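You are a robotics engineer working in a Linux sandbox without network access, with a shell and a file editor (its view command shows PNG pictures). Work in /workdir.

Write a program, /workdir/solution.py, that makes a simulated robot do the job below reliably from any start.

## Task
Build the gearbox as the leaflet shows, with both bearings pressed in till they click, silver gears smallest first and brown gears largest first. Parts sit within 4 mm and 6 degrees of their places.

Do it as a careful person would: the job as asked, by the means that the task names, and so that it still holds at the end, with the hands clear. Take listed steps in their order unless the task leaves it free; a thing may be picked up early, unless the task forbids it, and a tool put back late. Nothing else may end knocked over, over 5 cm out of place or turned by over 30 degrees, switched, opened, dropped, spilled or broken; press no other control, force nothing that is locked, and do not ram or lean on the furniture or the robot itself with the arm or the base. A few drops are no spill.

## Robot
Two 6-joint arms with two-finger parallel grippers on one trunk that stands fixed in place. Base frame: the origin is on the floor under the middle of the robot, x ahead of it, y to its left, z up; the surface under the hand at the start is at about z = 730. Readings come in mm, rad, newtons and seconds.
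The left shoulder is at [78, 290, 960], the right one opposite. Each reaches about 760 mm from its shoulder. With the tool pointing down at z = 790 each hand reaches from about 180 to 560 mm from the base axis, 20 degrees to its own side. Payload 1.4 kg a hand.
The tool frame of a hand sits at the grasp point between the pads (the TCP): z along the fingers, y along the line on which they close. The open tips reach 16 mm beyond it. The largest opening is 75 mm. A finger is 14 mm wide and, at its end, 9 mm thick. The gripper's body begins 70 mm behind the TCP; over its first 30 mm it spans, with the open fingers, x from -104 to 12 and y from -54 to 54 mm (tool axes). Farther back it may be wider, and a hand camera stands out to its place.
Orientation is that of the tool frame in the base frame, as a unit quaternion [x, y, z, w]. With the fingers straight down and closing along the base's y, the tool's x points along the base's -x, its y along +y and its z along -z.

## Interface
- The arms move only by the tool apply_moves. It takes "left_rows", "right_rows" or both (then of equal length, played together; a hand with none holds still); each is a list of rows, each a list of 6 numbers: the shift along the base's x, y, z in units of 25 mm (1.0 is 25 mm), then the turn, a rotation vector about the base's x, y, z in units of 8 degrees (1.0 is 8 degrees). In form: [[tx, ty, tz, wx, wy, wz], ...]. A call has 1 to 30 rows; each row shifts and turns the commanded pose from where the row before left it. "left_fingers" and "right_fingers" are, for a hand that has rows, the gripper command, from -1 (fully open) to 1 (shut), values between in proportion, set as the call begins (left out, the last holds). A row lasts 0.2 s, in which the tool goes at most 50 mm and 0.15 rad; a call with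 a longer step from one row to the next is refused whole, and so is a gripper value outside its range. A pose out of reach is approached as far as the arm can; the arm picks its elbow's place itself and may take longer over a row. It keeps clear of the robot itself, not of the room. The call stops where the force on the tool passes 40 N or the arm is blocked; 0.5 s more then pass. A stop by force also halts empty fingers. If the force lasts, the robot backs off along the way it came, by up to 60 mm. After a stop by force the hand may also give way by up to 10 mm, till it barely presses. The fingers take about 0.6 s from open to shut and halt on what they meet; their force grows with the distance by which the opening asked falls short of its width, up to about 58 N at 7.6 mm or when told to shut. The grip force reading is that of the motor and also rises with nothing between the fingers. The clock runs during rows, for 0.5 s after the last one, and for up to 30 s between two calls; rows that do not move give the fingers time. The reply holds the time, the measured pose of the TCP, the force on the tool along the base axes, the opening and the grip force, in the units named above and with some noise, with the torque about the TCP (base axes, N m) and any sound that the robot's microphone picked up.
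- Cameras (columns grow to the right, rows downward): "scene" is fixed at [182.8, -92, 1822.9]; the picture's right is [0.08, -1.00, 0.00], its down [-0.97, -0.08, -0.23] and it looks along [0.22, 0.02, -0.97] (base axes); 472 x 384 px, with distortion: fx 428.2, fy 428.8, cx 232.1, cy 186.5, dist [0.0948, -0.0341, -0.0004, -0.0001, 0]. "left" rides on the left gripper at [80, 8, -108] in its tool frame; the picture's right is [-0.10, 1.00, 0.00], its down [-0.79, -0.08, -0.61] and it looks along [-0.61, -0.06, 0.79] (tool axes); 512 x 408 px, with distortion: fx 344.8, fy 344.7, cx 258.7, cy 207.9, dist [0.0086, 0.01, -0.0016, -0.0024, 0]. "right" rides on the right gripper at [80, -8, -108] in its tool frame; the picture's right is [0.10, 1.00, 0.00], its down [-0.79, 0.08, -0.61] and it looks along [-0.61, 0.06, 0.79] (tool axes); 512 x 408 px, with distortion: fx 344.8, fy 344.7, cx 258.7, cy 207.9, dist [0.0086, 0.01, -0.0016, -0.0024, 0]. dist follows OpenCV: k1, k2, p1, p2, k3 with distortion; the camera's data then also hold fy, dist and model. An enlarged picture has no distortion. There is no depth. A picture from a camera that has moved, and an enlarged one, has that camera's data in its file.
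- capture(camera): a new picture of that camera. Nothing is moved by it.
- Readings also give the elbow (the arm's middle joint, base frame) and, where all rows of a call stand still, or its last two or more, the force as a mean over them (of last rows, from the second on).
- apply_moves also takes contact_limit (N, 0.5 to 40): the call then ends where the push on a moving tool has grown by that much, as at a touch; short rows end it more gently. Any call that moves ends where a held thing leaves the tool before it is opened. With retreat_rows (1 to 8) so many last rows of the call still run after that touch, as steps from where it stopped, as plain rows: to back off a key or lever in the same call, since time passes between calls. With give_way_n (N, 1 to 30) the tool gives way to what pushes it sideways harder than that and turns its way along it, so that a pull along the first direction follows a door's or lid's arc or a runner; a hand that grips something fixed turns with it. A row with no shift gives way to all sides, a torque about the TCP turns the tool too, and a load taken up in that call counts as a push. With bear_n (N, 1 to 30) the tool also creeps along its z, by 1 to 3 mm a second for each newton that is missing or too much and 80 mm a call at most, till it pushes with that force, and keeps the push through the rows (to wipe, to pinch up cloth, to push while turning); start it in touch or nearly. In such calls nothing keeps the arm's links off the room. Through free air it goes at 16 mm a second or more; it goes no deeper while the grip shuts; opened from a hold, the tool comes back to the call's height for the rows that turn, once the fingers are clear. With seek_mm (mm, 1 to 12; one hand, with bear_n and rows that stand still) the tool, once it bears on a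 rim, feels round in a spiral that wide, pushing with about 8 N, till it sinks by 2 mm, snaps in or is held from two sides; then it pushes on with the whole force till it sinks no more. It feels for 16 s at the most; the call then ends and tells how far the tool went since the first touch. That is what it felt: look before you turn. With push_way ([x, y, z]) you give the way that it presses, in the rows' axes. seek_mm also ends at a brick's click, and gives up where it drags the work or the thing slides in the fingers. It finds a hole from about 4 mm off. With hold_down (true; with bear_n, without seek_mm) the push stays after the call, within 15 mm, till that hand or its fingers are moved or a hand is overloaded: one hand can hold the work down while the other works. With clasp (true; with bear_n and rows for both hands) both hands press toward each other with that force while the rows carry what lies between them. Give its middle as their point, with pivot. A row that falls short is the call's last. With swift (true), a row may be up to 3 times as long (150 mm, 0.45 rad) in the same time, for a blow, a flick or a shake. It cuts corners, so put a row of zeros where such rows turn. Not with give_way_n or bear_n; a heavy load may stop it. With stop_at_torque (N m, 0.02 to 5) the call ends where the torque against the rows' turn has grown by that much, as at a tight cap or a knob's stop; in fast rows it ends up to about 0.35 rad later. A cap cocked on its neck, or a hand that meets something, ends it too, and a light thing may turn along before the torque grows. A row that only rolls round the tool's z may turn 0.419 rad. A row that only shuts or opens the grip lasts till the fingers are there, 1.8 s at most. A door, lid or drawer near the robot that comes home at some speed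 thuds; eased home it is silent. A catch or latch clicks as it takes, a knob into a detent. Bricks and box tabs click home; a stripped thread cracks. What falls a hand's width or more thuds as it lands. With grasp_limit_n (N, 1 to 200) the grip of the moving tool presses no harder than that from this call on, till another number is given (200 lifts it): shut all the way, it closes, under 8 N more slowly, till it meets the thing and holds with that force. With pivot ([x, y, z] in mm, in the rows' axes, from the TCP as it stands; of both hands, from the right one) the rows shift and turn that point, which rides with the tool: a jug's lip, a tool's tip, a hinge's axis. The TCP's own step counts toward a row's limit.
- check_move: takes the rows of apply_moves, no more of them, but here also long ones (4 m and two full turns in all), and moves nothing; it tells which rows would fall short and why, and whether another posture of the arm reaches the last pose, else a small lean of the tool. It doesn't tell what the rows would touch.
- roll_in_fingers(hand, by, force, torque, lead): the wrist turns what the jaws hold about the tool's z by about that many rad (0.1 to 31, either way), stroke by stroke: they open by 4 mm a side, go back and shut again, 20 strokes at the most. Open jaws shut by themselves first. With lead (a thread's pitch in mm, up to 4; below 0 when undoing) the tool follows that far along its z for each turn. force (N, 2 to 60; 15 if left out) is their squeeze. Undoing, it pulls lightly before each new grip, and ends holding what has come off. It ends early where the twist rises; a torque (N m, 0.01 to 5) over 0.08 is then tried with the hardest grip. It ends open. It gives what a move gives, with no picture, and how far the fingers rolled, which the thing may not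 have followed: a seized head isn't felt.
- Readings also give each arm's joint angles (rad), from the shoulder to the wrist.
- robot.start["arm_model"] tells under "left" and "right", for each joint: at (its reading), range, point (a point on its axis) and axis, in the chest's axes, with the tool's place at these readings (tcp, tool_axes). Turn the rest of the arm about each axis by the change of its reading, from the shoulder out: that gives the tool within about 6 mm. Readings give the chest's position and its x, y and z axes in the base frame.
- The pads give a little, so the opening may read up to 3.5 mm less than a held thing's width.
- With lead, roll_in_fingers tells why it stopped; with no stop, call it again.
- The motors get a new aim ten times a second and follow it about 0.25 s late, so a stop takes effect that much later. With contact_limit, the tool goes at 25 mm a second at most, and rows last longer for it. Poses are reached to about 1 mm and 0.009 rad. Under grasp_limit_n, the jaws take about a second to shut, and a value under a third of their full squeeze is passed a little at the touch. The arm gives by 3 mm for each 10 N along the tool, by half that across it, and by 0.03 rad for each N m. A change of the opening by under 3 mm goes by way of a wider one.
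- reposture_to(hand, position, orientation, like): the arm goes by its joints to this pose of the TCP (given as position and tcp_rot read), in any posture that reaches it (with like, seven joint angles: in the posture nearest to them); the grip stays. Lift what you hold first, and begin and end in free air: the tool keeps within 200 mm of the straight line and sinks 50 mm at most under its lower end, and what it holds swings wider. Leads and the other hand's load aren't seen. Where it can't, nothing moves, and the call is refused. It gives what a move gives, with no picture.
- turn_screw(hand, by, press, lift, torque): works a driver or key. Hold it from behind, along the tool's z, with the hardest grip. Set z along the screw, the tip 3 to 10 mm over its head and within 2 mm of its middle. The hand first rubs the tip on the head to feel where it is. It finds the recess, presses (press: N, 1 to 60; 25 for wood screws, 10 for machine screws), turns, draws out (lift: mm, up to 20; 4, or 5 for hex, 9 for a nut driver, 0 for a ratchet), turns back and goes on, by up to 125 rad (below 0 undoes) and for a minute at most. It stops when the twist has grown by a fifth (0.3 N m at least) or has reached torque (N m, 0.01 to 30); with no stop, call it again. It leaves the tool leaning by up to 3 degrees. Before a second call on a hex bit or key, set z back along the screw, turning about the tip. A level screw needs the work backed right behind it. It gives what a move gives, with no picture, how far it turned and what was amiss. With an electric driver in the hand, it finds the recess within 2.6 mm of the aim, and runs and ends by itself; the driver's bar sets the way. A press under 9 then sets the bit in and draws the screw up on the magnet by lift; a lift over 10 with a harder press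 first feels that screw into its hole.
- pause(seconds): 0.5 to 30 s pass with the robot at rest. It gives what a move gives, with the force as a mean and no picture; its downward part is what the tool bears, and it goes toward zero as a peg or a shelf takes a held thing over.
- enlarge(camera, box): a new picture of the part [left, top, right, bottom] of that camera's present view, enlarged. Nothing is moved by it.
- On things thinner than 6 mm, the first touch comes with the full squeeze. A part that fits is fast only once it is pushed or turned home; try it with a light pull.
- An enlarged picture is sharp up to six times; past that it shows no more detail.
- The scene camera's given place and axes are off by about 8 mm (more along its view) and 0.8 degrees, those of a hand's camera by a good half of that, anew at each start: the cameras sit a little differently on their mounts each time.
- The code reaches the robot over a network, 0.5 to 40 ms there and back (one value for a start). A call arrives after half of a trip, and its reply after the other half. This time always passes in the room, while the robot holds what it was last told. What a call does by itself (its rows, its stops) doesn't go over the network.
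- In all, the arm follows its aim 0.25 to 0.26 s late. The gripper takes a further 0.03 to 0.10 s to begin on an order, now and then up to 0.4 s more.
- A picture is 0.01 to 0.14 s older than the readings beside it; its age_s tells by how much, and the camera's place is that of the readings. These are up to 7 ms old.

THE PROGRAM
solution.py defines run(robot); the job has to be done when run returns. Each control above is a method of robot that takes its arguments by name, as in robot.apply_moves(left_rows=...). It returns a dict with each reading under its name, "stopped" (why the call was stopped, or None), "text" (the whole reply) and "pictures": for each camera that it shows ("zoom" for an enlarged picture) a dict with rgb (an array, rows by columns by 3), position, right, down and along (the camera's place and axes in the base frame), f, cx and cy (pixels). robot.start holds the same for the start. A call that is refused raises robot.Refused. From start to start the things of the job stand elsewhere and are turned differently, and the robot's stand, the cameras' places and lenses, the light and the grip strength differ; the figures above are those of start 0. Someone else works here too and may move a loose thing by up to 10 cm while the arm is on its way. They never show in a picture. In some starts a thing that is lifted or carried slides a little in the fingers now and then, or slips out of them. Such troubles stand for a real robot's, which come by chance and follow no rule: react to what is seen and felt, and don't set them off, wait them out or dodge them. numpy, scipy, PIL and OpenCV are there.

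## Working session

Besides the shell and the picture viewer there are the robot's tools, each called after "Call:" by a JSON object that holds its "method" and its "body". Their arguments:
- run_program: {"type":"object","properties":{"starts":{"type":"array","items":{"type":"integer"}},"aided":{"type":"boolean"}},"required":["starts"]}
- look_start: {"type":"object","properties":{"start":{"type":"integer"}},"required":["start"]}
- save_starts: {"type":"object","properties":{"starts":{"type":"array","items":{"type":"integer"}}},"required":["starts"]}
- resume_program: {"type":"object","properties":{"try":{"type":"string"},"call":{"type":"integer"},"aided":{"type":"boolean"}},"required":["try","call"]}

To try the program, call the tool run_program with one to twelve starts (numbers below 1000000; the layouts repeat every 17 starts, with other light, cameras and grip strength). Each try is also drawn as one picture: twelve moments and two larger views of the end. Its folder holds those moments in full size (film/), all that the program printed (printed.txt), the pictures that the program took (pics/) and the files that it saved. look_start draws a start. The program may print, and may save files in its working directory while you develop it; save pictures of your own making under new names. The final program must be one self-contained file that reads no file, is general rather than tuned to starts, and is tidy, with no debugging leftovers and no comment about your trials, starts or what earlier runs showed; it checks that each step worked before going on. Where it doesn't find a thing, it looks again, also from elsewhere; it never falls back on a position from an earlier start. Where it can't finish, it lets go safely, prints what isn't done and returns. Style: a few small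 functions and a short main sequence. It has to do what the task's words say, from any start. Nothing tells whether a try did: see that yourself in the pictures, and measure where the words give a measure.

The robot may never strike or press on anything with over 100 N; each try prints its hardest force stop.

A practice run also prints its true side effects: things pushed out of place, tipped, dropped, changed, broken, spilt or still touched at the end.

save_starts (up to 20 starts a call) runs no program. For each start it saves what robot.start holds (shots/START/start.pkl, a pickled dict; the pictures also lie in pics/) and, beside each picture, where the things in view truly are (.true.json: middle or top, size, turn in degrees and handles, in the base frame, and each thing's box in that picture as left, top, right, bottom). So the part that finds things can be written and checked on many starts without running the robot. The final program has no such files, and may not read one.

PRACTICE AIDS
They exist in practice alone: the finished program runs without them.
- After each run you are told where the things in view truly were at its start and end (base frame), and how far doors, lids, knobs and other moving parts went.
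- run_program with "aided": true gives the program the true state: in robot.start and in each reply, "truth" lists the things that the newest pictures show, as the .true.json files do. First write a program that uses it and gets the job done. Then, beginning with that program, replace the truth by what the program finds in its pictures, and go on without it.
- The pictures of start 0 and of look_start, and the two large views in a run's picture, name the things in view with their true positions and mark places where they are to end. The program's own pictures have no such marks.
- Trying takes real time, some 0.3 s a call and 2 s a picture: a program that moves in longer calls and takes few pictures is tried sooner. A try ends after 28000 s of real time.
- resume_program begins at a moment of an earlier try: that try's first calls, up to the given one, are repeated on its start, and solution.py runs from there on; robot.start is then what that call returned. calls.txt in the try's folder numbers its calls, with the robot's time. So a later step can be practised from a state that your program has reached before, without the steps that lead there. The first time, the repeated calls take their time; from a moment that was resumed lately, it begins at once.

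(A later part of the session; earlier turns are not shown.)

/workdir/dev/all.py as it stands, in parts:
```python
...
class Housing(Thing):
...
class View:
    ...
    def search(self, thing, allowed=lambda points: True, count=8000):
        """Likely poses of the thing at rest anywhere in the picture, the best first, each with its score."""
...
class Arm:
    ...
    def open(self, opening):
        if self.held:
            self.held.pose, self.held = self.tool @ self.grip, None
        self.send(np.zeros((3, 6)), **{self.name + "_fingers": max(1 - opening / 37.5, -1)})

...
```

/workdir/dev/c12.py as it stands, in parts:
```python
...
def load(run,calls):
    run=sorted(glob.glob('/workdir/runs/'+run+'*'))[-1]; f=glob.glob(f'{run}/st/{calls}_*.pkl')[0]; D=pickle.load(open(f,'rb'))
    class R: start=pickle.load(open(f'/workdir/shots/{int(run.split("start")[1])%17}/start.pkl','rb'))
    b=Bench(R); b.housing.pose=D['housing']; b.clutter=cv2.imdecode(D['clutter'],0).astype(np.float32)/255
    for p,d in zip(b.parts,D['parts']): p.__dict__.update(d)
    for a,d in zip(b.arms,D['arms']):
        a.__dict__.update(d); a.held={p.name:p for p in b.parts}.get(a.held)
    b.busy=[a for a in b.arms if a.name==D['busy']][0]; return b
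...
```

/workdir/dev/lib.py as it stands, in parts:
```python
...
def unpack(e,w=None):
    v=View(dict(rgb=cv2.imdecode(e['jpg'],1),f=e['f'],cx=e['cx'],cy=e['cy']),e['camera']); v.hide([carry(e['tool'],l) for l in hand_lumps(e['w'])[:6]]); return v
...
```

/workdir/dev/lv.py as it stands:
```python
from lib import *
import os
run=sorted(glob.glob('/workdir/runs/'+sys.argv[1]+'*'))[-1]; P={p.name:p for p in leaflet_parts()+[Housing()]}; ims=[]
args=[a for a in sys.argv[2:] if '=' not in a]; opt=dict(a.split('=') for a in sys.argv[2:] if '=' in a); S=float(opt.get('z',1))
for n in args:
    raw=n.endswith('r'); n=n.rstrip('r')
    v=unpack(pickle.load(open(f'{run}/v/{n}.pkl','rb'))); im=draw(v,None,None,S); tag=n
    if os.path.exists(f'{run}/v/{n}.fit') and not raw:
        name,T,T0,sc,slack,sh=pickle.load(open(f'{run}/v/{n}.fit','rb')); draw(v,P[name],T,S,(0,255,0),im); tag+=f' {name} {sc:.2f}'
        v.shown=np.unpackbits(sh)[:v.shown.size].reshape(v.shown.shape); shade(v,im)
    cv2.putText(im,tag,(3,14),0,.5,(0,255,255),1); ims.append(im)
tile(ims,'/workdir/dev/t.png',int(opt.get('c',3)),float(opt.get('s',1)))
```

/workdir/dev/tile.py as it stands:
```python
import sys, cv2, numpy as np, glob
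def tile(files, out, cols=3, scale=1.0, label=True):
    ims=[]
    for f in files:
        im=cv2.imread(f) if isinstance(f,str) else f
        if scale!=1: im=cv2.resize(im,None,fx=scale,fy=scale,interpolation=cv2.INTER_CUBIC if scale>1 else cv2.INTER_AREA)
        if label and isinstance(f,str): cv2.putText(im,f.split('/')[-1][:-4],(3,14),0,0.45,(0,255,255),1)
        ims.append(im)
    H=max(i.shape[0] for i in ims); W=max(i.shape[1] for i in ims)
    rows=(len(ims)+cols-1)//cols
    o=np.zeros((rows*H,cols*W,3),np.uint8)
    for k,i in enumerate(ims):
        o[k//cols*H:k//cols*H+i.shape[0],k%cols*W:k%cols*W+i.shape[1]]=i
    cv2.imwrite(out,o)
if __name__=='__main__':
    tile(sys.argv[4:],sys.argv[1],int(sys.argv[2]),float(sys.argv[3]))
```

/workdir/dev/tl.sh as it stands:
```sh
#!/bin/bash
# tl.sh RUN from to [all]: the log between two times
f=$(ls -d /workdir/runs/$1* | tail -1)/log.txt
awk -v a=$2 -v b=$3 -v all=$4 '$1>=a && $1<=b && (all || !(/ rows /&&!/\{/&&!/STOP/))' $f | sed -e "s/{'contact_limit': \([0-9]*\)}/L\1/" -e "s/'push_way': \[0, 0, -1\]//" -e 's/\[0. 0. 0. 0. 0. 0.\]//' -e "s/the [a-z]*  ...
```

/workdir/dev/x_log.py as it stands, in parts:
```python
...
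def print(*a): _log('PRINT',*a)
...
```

View /workdir/dev/t1.png

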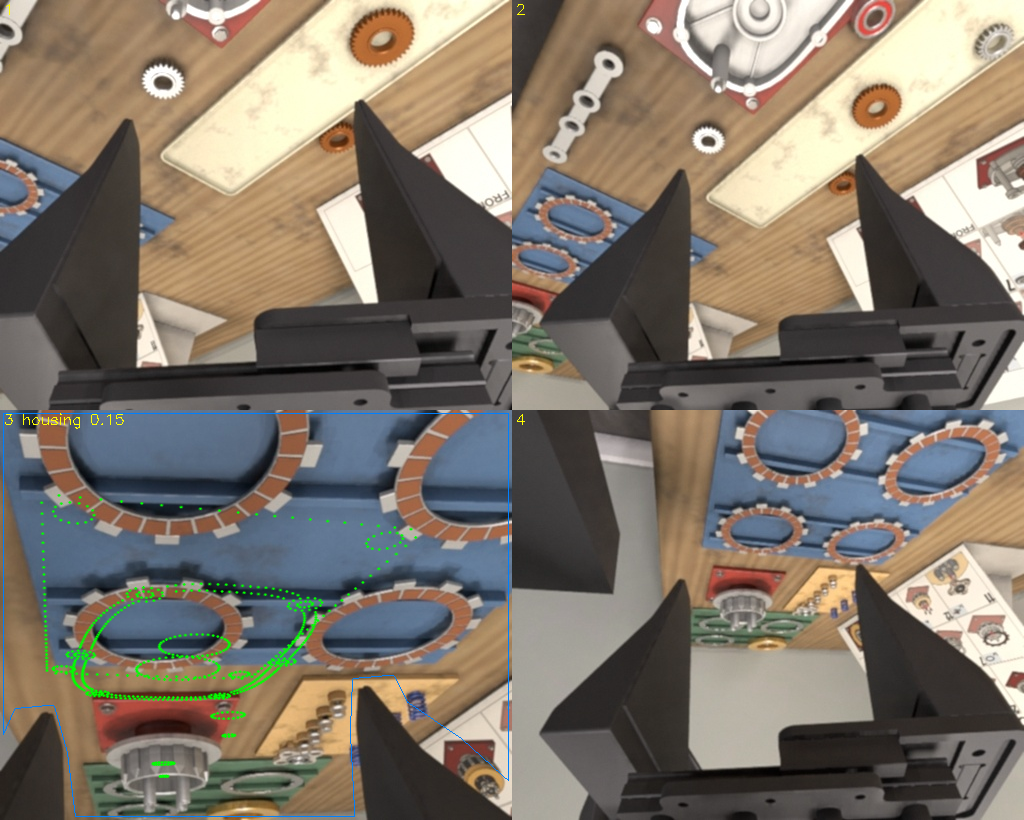

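View /workdir/dev/t.png

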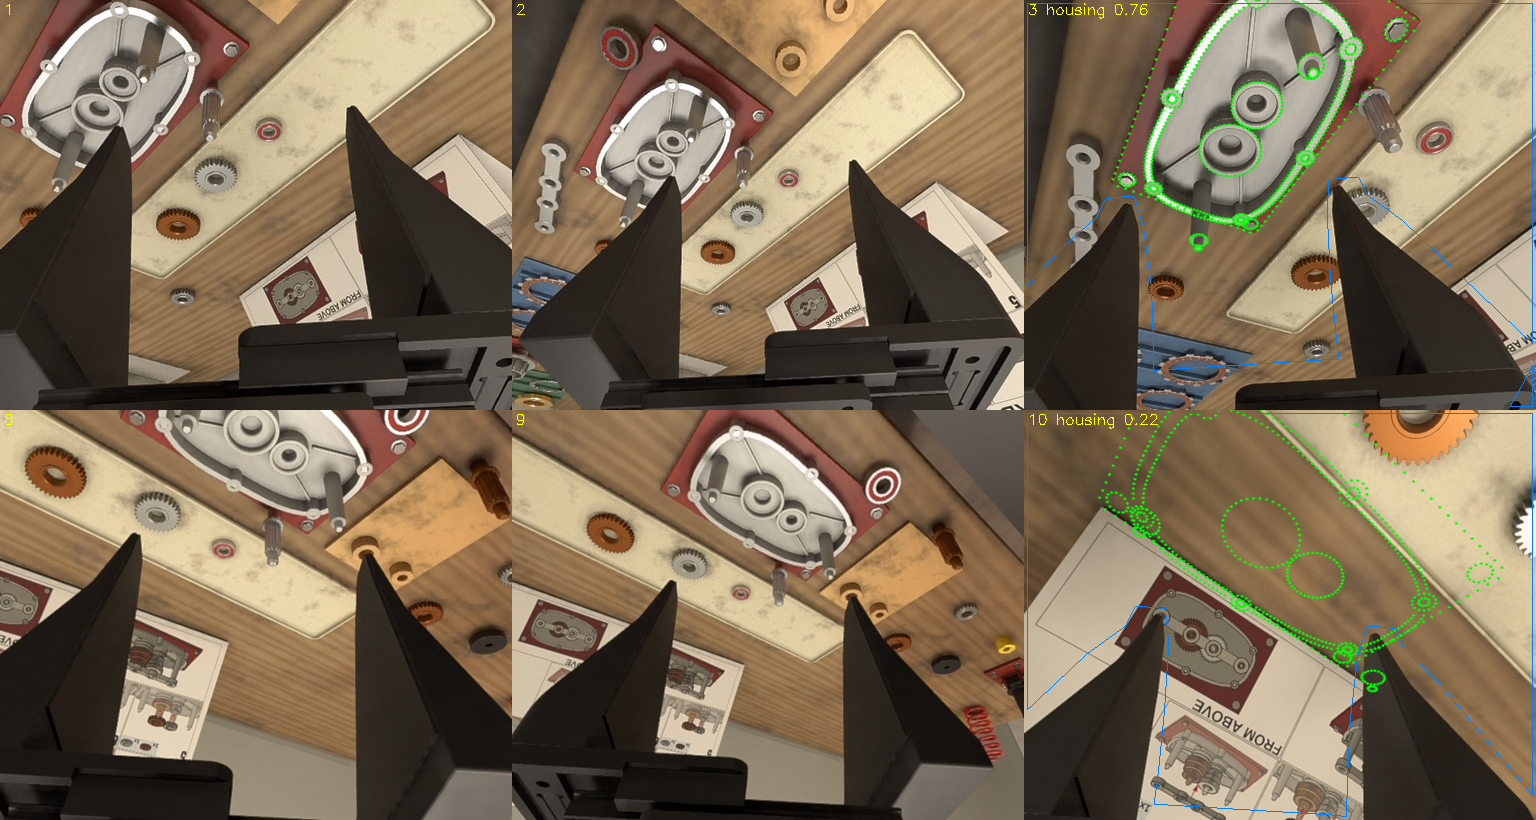

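```bash
cd /workdir/dev; cat > c19.py <<'E'
from lib import *
import os
# housing search on the logged wide views
H=Housing(); bad=0; n=0
for run in sorted(glob.glob('/workdir/runs/0[12]*')):
    for k in (2,9):
        f=f'{run}/v/{k}.pkl'
        if not os.path.exists(f) or run[-9:].count('_start') and int(os.path.basename(run)[:3])<int(sys.argv[1]): continue
        e=pickle.load(open(f,'rb'))
        if e['f']>400: continue
        v=unpack(e); out=[]
        for rep in range(3):
            r=v.search(H); out.append(' '.join('%.2f%s'%(s,np.round(T[:2,3]).astype(int)) for s,T in r[:2]))
        print(os.path.basename(run),k,' | '.join(out))
E
python3 c19.py 22
```

```text
022_start0 2 0.74[378 -18] 0.47[742 110] | 0.71[378 -18] 0.51[761  67] | 0.72[378 -18] 0.72[378 -18]
022_start0 9 0.59[377 -11] | 0.62[377 -11] | 0.63[377 -11]
022_start10 2 0.68[ 313 -121] 0.67[ 313 -121] | 0.70[ 313 -121] 0.69[ 313 -121] | 0.69[ 313 -121] 0.67[ 313 -121]
022_start10 9 0.73[324 -95] 0.70[324 -95] | 0.71[324 -95] 0.70[324 -95] | 0.73[324 -95] 0.71[324 -95]
022_start13 2 0.71[421 -56] 0.70[421 -56] | 0.69[421 -56] 0.68[421 -56] | 0.70[421 -56] 0.68[421 -56]
022_start13 9 0.71[423 -41] 0.69[423 -41] | 0.70[423 -41] 0.67[423 -41] | 0.70[423 -41] 0.69[423 -41]
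022_start5 2 0.75[336 -77] | 0.77[336 -77] 0.40[689  96] | 0.76[336 -77] 0.42[ 327 -478]
022_start5 9 0.70[324 -53] 0.69[324 -53] | 0.69[324 -53] | 0.70[324 -53] 0.68[324 -53]
023_start0 2 0.71[377 -18] | 0.68[377 -18] 0.49[743 107] | 0.70[377 -18] 0.44[ 362 -586]
023_start0 9 0.82[377 -18] 0.78[377 -18] | 0.79[377 -18] | 0.81[377 -18]
023_start13 2 0.70[423 -55] 0.68[423 -55] | 0.70[423 -55] 0.68[423 -55] | 0.71[423 -55] 0.70[423 -55]
023_start13 9 0.79[423 -55] 0.78[423 -55] | 0.78[423 -55] | 0.80[423 -55]
024_start0 2 0.68[379 -18] 0.55[742  68] | 0.68[379 -18] 0.48[752 107] | 0.70[379 -18] 0.48[757  69]
024_start0 9 0.60[377 -10] | 0.60[377 -10] | 0.62[377 -10]
024_start10 2 0.71[ 312 -121] 0.68[ 312 -121] | 0.70[ 312 -121] 0.70[ 312 -121] | 0.69[ 312 -121] 0.67[ 312 -121]
024_start10 9 0.72[322 -95] 0.55[ 675 -277] | 0.73[322 -95] 0.72[322 -95] | 0.72[322 -95] 0.71[322 -95]
024_start13 2 0.70[420 -56] 0.69[420 -56] | 0.72[420 -56] 0.67[420 -56] | 0.72[420 -56] 0.71[420 -56]
024_start13 9 0.69[422 -41] 0.69[422 -41] | 0.73[422 -41] 0.66[422 -41] | 0.70[422 -41] 0.69[422 -41]
024_start5 2 0.72[338 -77] 0.42[700 129] | 0.73[338 -77] | 0.74[338 -77] 0.41[697 129]
024_start5 9 0.69[323 -52] 0.66[323 -52] | 0.69[323 -52] 0.68[323 -52] | 0.70[323 -52] 0.68[323 -52]
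025_start0 2 0.71[377 -17] 0.50[740  69] | 0.72[377 -17] 0.48[569 140] | 0.70[377 -17] 0.49[735 130]
025_start0 9 0.83[378 -17] | 0.81[378 -17] | 0.82[378 -17]
025_start13 2 0.71[421 -55] 0.68[421 -55] | 0.72[421 -55] 0.69[421 -55] | 0.71[421 -55] 0.69[421 -55]
025_start13 9 0.82[420 -54] 0.80[420 -54] | 0.84[420 -54] 0.82[420 -54] | 0.82[420 -54] 0.78[420 -54]
028_start19 2  | 0.41[ 381 -822] 0.40[ 387 -730] | 0.42[ 305 -439]
028_start22 2 0.72[338 -71] | 0.73[338 -71] | 0.73[338 -71] 0.46[659 151]
028_start22 9 0.70[325 -49] 0.66[325 -49] | 0.71[325 -49] 0.68[325 -49] | 0.66[325 -49] 0.65[325 -49]
028_start31 2 0.70[326 -66] 0.69[326 -66] | 0.72[326 -66] 0.42[711  97] | 0.70[326 -66] 0.45[712  96]
028_start31 9 0.71[326 -26] | 0.73[326 -26] | 0.73[326 -26]
028_start33 2 0.74[ 341 -117] 0.72[ 341 -117] | 0.73[ 341 -117] 0.70[ 341 -117] | 0.76[ 341 -117] 0.73[ 341 -117]
028_start33 9 0.71[ 323 -113] 0.67[ 323 -113] | 0.49[ 652 -292] 0.40[ 646 -297] | 0.69[ 323 -113] 0.45[ 660 -237]
```

```bash
cd /workdir/dev; grep -E "plan|hold|==" ../runs/028_start31/log.txt | awk '$1>430 && $1<830' | cut -c1-170;  grep -E "plan|hold|==" ../runs/028_start22/log.txt | awk '$1>640 && $1<1000' | cut -c1-170
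```

```text
 443.5 == inspect large bearing calls 267
 443.5 == pick silver shaft calls 269
 443.5  plan silver shaft cost 19.7 right slant 110 off 1 pitch 27 head -5 play 14 at [430.4 -59.2 745.1]
 464.2  plan silver shaft cost 15.3 right slant 90 off 0 pitch 6 head -1 play 14 at [429.9 -60.1 749.6]
 489.9 == deliver right silver shaft calls 291
 489.9  hold silver shaft [ 2.8  0.1 11.6] slant 89.5 side -0.2 w 15.0
 489.9 == set_down right calls 292
 516.3 == pick silver shaft calls 302
 516.3  plan silver shaft cost 38.3 right slant 90 off 0 pitch 7 head 1 play 14 at [ 354.9 -340.5  738.3]
 519.5  plan silver shaft cost 30.8 right slant 90 off 0 pitch 6 head 1 play 14 at [ 354.9 -341.1  735.2]
 543.3 == deliver right silver shaft calls 319
 543.3  hold silver shaft [ 3.1  0.1 12.2] slant 90.2 side -0.2 w 15.1
 543.3 == set_down right calls 320
 564.8 == pick silver shaft calls 328
 564.8  plan silver shaft cost 56.6 right slant 100 off 1 pitch 12 head 2 play 14 at [ 356.8 -272.7  739.1]
 567.5  plan silver shaft cost 57.8 right slant 100 off 1 pitch 8 head -1 play 14 at [ 360.5 -274.4  735.6]
 591.1 == deliver right silver shaft calls 345
 591.1  hold silver shaft [ 4.   0.  11.4] slant 100.0 side 0.0 w 15.2
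 591.1 == set_down right calls 346
 613.2 == pick silver shaft calls 354
 613.2  plan silver shaft cost 60.4 right slant 100 off 1 pitch 8 head -19 play 14 at [ 355.6 -368.7  735.5]
 615.8  plan silver shaft cost 70.3 right slant 90 off 0 pitch 5 head -19 play 14 at [ 356.6 -367.4  735.1]
 640.6 == deliver right silver shaft calls 373
 640.6  hold silver shaft [ 3.8  0.1 12.1] slant 89.9 side -0.1 w 15.3
 640.6 == set_down right calls 374
 664.9 == pick silver shaft calls 382
 664.9  plan silver shaft cost 61.8 right slant 100 off 1 pitch 7 head 61 play 14 at [ 275.5 -356.7  738.1]
 670.9  plan silver shaft cost 65.5 right slant 80 off 1 pitch 14 head 61 play 14 at [ 272.4 -357.7  735.9]
 698.2 == deliver right silver shaft calls 399
 698.2  hold silver shaft [2.5 0.1 9.9] slant 81.7 side 0.1 w 15.2
 698.2 == set_down right calls 400
 720.4 == pick silver shaft calls 408
 720.4  plan silver shaft cost 70.3 right slant 90 off 0 pitch 4 head 60 play 14 at [ 336.4 -338.2  737.2]
 726.4  plan silver shaft cost 71.3 right slant 100 off 1 pitch 6 head 59 play 14 at [ 335.3 -340.   737.8]
 752.4 == deliver right silver shaft calls 425
 752.4  hold silver shaft [ 1.8  0.1 11.4] slant 99.4 side -0.4 w 15.4
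 752.4 == set_down right calls 426
 773.3 == pick silver shaft calls 434
 773.3  plan silver shaft cost 61.3 right slant 110 off 1 pitch 18 head 63 play 14 at [ 323.7 -291.6  736. ]
 779.4  plan silver shaft cost 71.2 right slant 100 off 1 pitch 6 head 61 play 14 at [ 322.8 -293.7  737.8]
 807.6 == deliver right silver shaft calls 451
 807.6  hold silver shaft [ 1.1  0.1 11.4] slant 99.9 side -0.1 w 15.4
 807.6 == set_down right calls 452
 655.1  plan silver shaft cost 19.9 right slant 110 off 1 pitch 27 head -9 play 14 at [462.7  40.2 746.6]
 692.6 == pick silver shaft calls 375
 692.6  plan silver shaft cost 24.7 right slant 120 off 1 pitch 20 head -2 play 14 at [462.2  42.9 744.5]
 697.8  plan silver shaft cost 23.7 left slant 120 off 2 pitch 19 head 0 play 14 at [464.7  40.5 747.2]
 731.8 == deliver left silver shaft calls 396
 731.8  hold silver shaft [ 2.8  0.  12.4] slant 120.6 side -0.3 w 15.3
 731.8 == set_down left calls 397
 755.5 == pick silver shaft calls 405
 755.5  plan silver shaft cost 38.6 left slant 100 off 1 pitch 8 head -1 play 14 at [367.9 246.6 739.2]
 759.7  plan silver shaft cost 30.1 left slant 90 off 0 pitch 6 head -1 play 14 at [368.3 246.6 738.8]
 783.7 == deliver left silver shaft calls 422
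 783.7  hold silver shaft [ 2.8  0.1 11. ] slant 89.8 side -0.3 w 15.2
 783.7 == set_down left calls 423
 806.2 == pick silver shaft calls 431
 806.2  plan silver shaft cost 66.2 left slant 90 off 0 pitch 4 head -0 play 14 at [494.8 248.  738.3]
 809.1  plan silver shaft cost 58.8 left slant 90 off 0 pitch 5 head 0 play 14 at [497.7 246.9 738.4]
 832.3 == deliver left silver shaft calls 448
 832.3  hold silver shaft [ 2.8  0.1 10.9] slant 89.8 side -0.2 w 15.2
 832.3 == set_down left calls 449
 856.4 == pick silver shaft calls 457
 856.4  plan silver shaft cost 21.5 left slant 65 off 1 pitch 32 head 54 play 14 at [319.2 139.4 747.6]
 864.6  plan silver shaft cost 20.8 left slant 65 off 1 pitch 34 head 52 play 14 at [322.1 140.7 746.5]
 897.9 == pick silver shaft calls 480
 897.9  plan silver shaft cost 26.1 left slant 65 off 1 pitch 39 head 62 play 14 at [308.  122.1 748.3]
 906.1  plan silver shaft cost 21.5 left slant 65 off 1 pitch 37 head 62 play 14 at [315.4 122.4 754.2]
 940.8 == pick silver shaft calls 505
 940.8  plan silver shaft cost 27.8 left slant 65 off 1 pitch 37 head 71 play 14 at [312.1 120.3 749.9]
 948.7  plan silver shaft cost 30.4 left slant 65 off 1 pitch 35 head 69 play 14 at [315.6 121.6 748.8]
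 981.3 == pick silver shaft calls 528
 981.3  plan silver shaft cost 39.5 left slant 65 off 1 pitch 33 head 62 play 14 at [312.1 120.6 743.1]
 989.3  plan silver shaft cost 34.4 left slant 65 off 1 pitch 38 head 51 play 14 at [314.5 118.9 748.9]
```

```bash
cd /workdir/dev; for r in 024_start10 024_start5; do echo $r; grep -E "plan|hold|==|PRINT" ../runs/$r/log.txt | grep -E "shaft|set_down|PRINT" | head -40| cut -c1-140; done; ./tl.sh 028_start22 832 895 all | cut -c1-150
```

```text
024_start10
 132.2  plan brown shaft cost 14.9 right slant 80 off 1 pitch 3 head 0 at [ 428.1 -113.5  749.4]
 325.3 == pick silver shaft calls 192
 325.3  plan silver shaft cost 3.8 right slant 30 off 3 pitch 30 head 31 at [574.3 -64.7 770.6]
 330.4  plan silver shaft cost 3.3 right slant 30 off 3 pitch 29 head 22 at [577.1 -67.8 768.2]
 353.8 == deliver right silver shaft calls 211
 353.8  hold silver shaft [ 1.2  0.3 11.5] slant 33.1 side -0.4 w 15.2
 353.8 == place right silver shaft calls 212
 368.6  hold silver shaft [ 1.5  0.3 11.1] slant 32.9 side -0.4 w 15.2
 380.5 == make_fast silver shaft calls 229
 380.5 == inspect silver shaft calls 229
 380.5 == pick brown shaft calls 231
 380.5  plan brown shaft cost 15.5 right slant 80 off 1 pitch 3 head 0 at [ 428.1 -113.5  749.4]
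 385.1  plan brown shaft cost 15.0 right slant 80 off 1 pitch 2 head -1 at [ 427.9 -116.3  750. ]
 411.3 == deliver right brown shaft calls 249
 411.3  hold brown shaft [ 2.8  0.2 11.5] slant 80.6 side -0.0 w 19.4
 411.3 == set_down right calls 250
 435.5 == pick brown shaft calls 258
 435.5  plan brown shaft cost 23.0 right slant 65 off 1 pitch 29 head 42 at [ 359.4 -312.8  742.4]
 440.1  plan brown shaft cost 25.2 right slant 65 off 1 pitch 30 head 40 at [ 359.4 -313.8  740.6]
 465.1 == deliver right brown shaft calls 275
 465.1  hold brown shaft [ 1.9  0.2 11.4] slant 65.2 side -0.2 w 19.6
 465.1 == set_down right calls 276
 492.4 == pick brown shaft calls 286
 492.4  plan brown shaft cost 2.1 right slant 20 off 3 pitch 24 head -5 at [ 515.8 -311.3  774. ]
 498.4  plan brown shaft cost 1.4 right slant 20 off 3 pitch 20 head -5 at [ 519.1 -313.1  773.2]
 517.2 PRINT Trying again: the right arm was stopped on its way.
 521.4 == pick brown shaft calls 307
 521.4  plan brown shaft cost 1.3 right slant 20 off 3 pitch 20 head -10 at [ 522.9 -312.4  770.2]
 525.7  plan brown shaft cost 1.4 right slant 20 off 3 pitch 20 head -2 at [ 523.9 -312.1  772.3]
 546.1 == deliver right brown shaft calls 324
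 546.1  hold brown shaft [ 2.7  0.3 12.4] slant 20.4 side -0.8 w 19.4
 546.1 == place right brown shaft calls 325
 558.0  hold brown shaft [ 2.9  0.3 12.2] slant 20.3 side -0.8 w 19.4
 591.0 == make_fast brown shaft calls 345
 591.0 == inspect brown shaft calls 345
 627.0 PRINT Trying again: the left arm was stopped on its way.
 832.8 PRINT Trying again: the small silver gear did not go in.
 836.0 == set_down left calls 474
 995.9 PRINT Trying again: the small silver gear did not go in.
1000.3 == set_down left calls 547
024_start5
 130.2  plan brown shaft cost 3.1 right slant 25 off 3 pitch 25 head 65 at [ 322.4 -186.8  777. ]
 138.7 PRINT Trying again: the right arm did not get where it was sent.
 144.3 PRINT Trying again: the right arm did not get where it was sent.
 150.4 PRINT Trying again: the right arm did not get where it was sent.
 155.9 PRINT Trying again: the right arm did not get where it was sent.
 162.3 PRINT Trying again: the right arm did not get where it was sent.
 168.4 PRINT Trying again: the right arm did not get where it was sent.
 174.5 PRINT Trying again: the right arm did not get where it was sent.
 180.4 PRINT Trying again: the right arm did not get where it was sent.
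 187.0 PRINT Trying again: the right arm did not get where it was sent.
 193.0 PRINT Trying again: the right arm did not get where it was sent.
 199.8 PRINT Trying again: the right arm did not get where it was sent.
 205.7 PRINT Trying again: the right arm did not get where it was sent.
 213.3 PRINT Trying again: the right arm did not get where it was sent.
 514.4 PRINT Trying again: can't tell how the large bearing sits in the fingers.
 519.8 == set_down right calls 315
 635.1 == pick silver shaft calls 371
 635.1  plan silver shaft cost 18.3 left slant 120 off 2 pitch 27 head 11 at [458.6  40.5 744.9]
 654.2  plan silver shaft cost 16.8 left slant 120 off 1 pitch 21 head -2 at [462.5  34.8 750.1]
 681.1 == deliver left silver shaft calls 393
 681.1  hold silver shaft [ 2.2 -0.2 12. ] slant 120.1 side -0.8 w 14.9
 681.1 == set_down left calls 394
 704.3 == pick silver shaft calls 402
 704.3  plan silver shaft cost 28.6 left slant 100 off 1 pitch 7 head -1 at [368.8 243.  739. ]
 708.1  plan silver shaft cost 30.4 left slant 90 off 0 pitch 5 head 0 at [363.4 240.9 738.6]
 731.3 == deliver left silver shaft calls 419
 731.3  hold silver shaft [ 2.3  0.  10.7] slant 89.7 side -0.2 w 15.1
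 731.3 == set_down left calls 420
 752.7 == pick silver shaft calls 428
 752.7  plan silver shaft cost 19.2 left slant 65 off 1 pitch 29 head -20 at [352.4 258.9 738.2]
 755.7  plan silver shaft cost 22.3 left slant 65 off 1 pitch 29 head -18 at [353.  259.6 737.9]
 780.7 == deliver left silver shaft calls 445
 780.7  hold silver shaft [ 0.7  0.1 12.4] slant 64.9 side -0.5 w 15.2
 780.7 == place left silver shaft calls 446
 801.5 PRINT Trying again: can't tell how the silver shaft sits in the fingers.
 806.3 == deliver left silver shaft calls 458
 806.3 == set_down left calls 458
 830.9 == pick silver shaft calls 466
 830.9  plan silver shaft cost 3.2 left slant 20 off 3 pitch 23 head -4 at [523.7 258.9 770.6]
 838.6  plan silver shaft cost 1.7 left slant 20 off 3 pitch 21 head 1 at [522.  257.1 767. ]
 832.3 l rows 1 [0.5 0.2 7.7 -0. 0. 0. ] -> [506.6 248.4 865.8] F [-1.8 0.5 -1.5] w 15.2 s0.38 head pan, tilt: [0.005, 1.141]
 832.3 == deliver left silver shaft calls 448
 832.3 see#150 silver shaft 0.63 c1.0 [499. 246.6 854. ] d [-0.3 0.1 0. ] tilt 94.2
 832.3 hold silver shaft [2.8 0.1 10.9] slant 89.8 side -0.2 w 15.2
 832.3 == set_down left calls 449
 841.4 l rows 18 [-177.7 -99.8 -1.9 1.8 0.8 59.6] -> [324. 149. 863.6] F [1.8 0. -1. ] w 15.2 s0.00 head pan, tilt: [0.005, 1.141]
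 848.0 l rows 21 [1.4 -5.9 -90.3 -2.7 -1.2 0.2] L14 -> [327. 144.6 776.6] F [0. -0.1 -1.2] w 15.2 s0.00 head pan, tilt: [0.005, 1.141]
 849.8 l rows 10 [-1.7 -1.6 -43.2 -0.9 1. -0.5] L8 -> [322.5 145. 758.1] F [0. 0.7 2.2] w 15.2 s0.00 STOP force head pan, tilt: [0.005, 1.141]
 851.1 l rows 3 fingers 0.18 -> [322.9 145.7 757.4] F [1.8 -1.3 -2.1] w 30.2 s0.00 head pan, tilt: [0.005, 1.141]
 855.7 l rows 16 [0. 0. 101.3 -0. -0. -0. ] -> [325.4 145.4 857.8] F [0.1 0.1 -2.1] w 30.2 s0.00 head pan, tilt: [0.005, 1.141]
 856.4 l rows 1 [0. 0. 0.7 -0. 0. 0. ] -> [325.4 147.1 860.2] F [0.7 -0.3 -1.7] w 30.2 s0.00 head pan, tilt: [0.005, 1.141]
 856.4 == pick silver shaft calls 457
 856.4 plan silver shaft cost 21.5 left slant 65 off 1 pitch 32 head 54 play 14 at [319.2 139.4 747.6]
 864.6 l rows 22 [-7.6 -2. 0. 1.3 -4.4 -92.7] -> [322.5 147.6 863. ] F [-0.2 -0.7 0.8] w 30.2 s0.00 head pan, tilt: [0.005, 1.141]
 864.6 see#151 silver shaft 0.67 c1.0 [322.1 140.7 746.5] d [3. 1.3 -1.1] tilt 95.3
 864.6 plan silver shaft cost 20.8 left slant 65 off 1 pitch 34 head 52 play 14 at [322.1 140.7 746.5]
 875.3 l rows 22 [4.7 46.4 3.9 -27.4 26.2 84.3] -> [321.4 188.5 864. ] F [0.8 0.5 -1.2] w 30.2 s0.05 head pan, tilt: [0.005, 1.141]
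 878.2 l rows 3 fingers 0.18 -> [323.6 188.8 864.4] F [-0.7 1.3 -0.8] w 30.2 s0.05 head pan, tilt: [0.005, 1.141]
 883.6 l rows 21 [1.9 -36.9 -73.2 -2.6 -1.5 0.9] L14 -> [322.7 153.2 790.7] F [-0.7 0. 1.8] w 30.2 s0.13 head pan, tilt: [0.005, 1.141]
 883.6 see#153 silver shaft 0.57 c1.0 [319.4 140.2 747.7] d [-2.7 -0.5 1.2] tilt 94.8
 885.6 l rows 6 [-1. -1.5 -14.2 -0.2 -0.1 -0.1] L14 -> [320.4 152.2 777.8] F [0.8 0.9 0.9] w 30.2 s0.13 head pan, tilt: [0.005, 1.141]
 885.6 see#154 silver shaft 0.58 c1.0 [319.7 141.1 748.1] d [0.3 0.9 0.4] tilt 95.0
 885.6 steer off 0.88
 887.6 l rows 5 [0.7 -0.5 -21. -0. -0. 0. ] L14 -> [320.2 147.5 764.1] F [0.8 2.9 4.9] w 30.1 s0.20 STOP force head pan, tilt: [0.005, 1.141]
 887.6 see#155 silver shaft 0.61 c1.0 [317.9 136.9 747.9] d [-1.8 -4.1 -0.2] tilt 96.8
 888.7 l rows 2 [-0.2 0.9 -7.2 -0. 0. -0. ] L14 -> [316.7 144.5 763.4] F [-1. 5.3 14.5] w 30.1 s0.26 head pan, tilt: [0.005, 1.141]
 888.7 see#156 silver shaft 0.63 c1.0 [314. 134.3 746.1] d [-3.9 -2.6 -1.7] tilt 98.8
 889.9 l rows 2 [-0.6 0.2 -7.7 -0. 0. 0. ] L14 -> [314.9 141.6 764.3] F [-0.4 6.3 20.3] w 29.7 s0.33 head pan, tilt: [0.005, 1.141]
 889.9 see#157 silver shaft 0.55 c1.0 [309.2 128.1 746.6] d [-4.7 -6.2 0.5] tilt 100.9
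 891.3 l rows 2 [-1. -0.5 -7.9 -0. -0. -0. ] L14 -> [313.6 135.5 766.6] F [0.2 4.2 6.6] w 30.2 s0.42 STOP force head pan, tilt: [0.005, 1.141]
 891.3 see#158 silver shaft 0.53 c1.0 [308. 122.1 748.3] d [-1.3 -6. 1.7] tilt 103.4
 891.3 PRINT Trying again: the fingers did not get down round the silver shaft.
```

View /workdir/runs/028_start22/film.png

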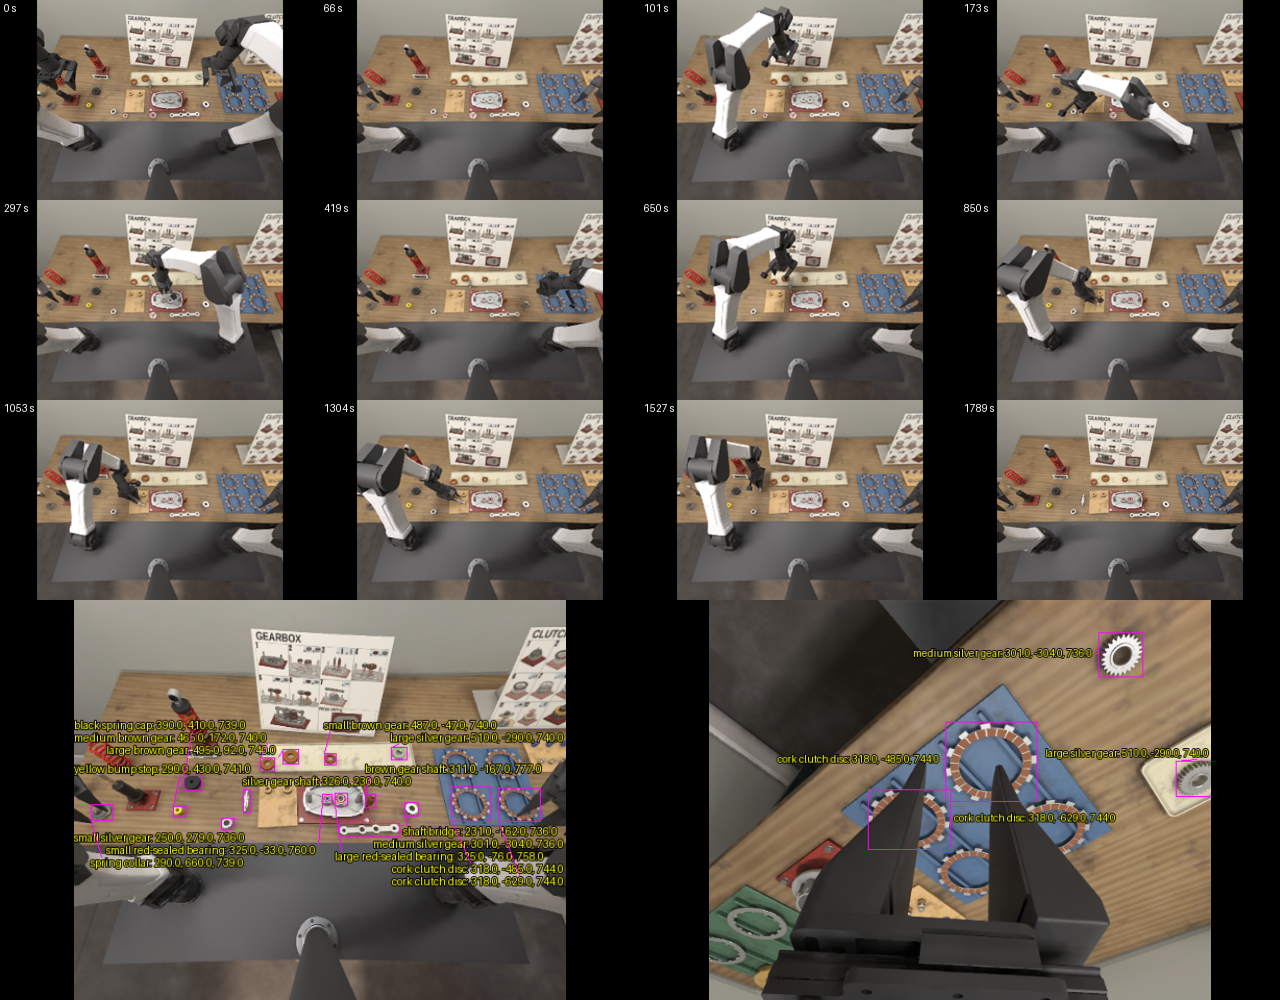

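```bash
cd /workdir/dev; cat > q.py <<'E'
from lib import *
ims=[]
for r in ('028_start22','028_start31'):
    f=sorted(glob.glob(f'/workdir/runs/{r}/st/*.pkl'),key=lambda s:int(s.split('/')[-1].split('_')[0]))[0]
    D=pickle.load(open(f,'rb')); c=cv2.imdecode(D['clutter'],0)[200:1200,150:750].T[::-1,::-1]
    ims.append(cv2.cvtColor(np.ascontiguousarray(c),cv2.COLOR_GRAY2BGR))
tile(ims,'/workdir/dev/t1.png',2,0.75)
E
python3 q.py; python3 lv.py 028_start22 151 152r 155 158 c=4 s=0.75
```

```text
(no output)
```

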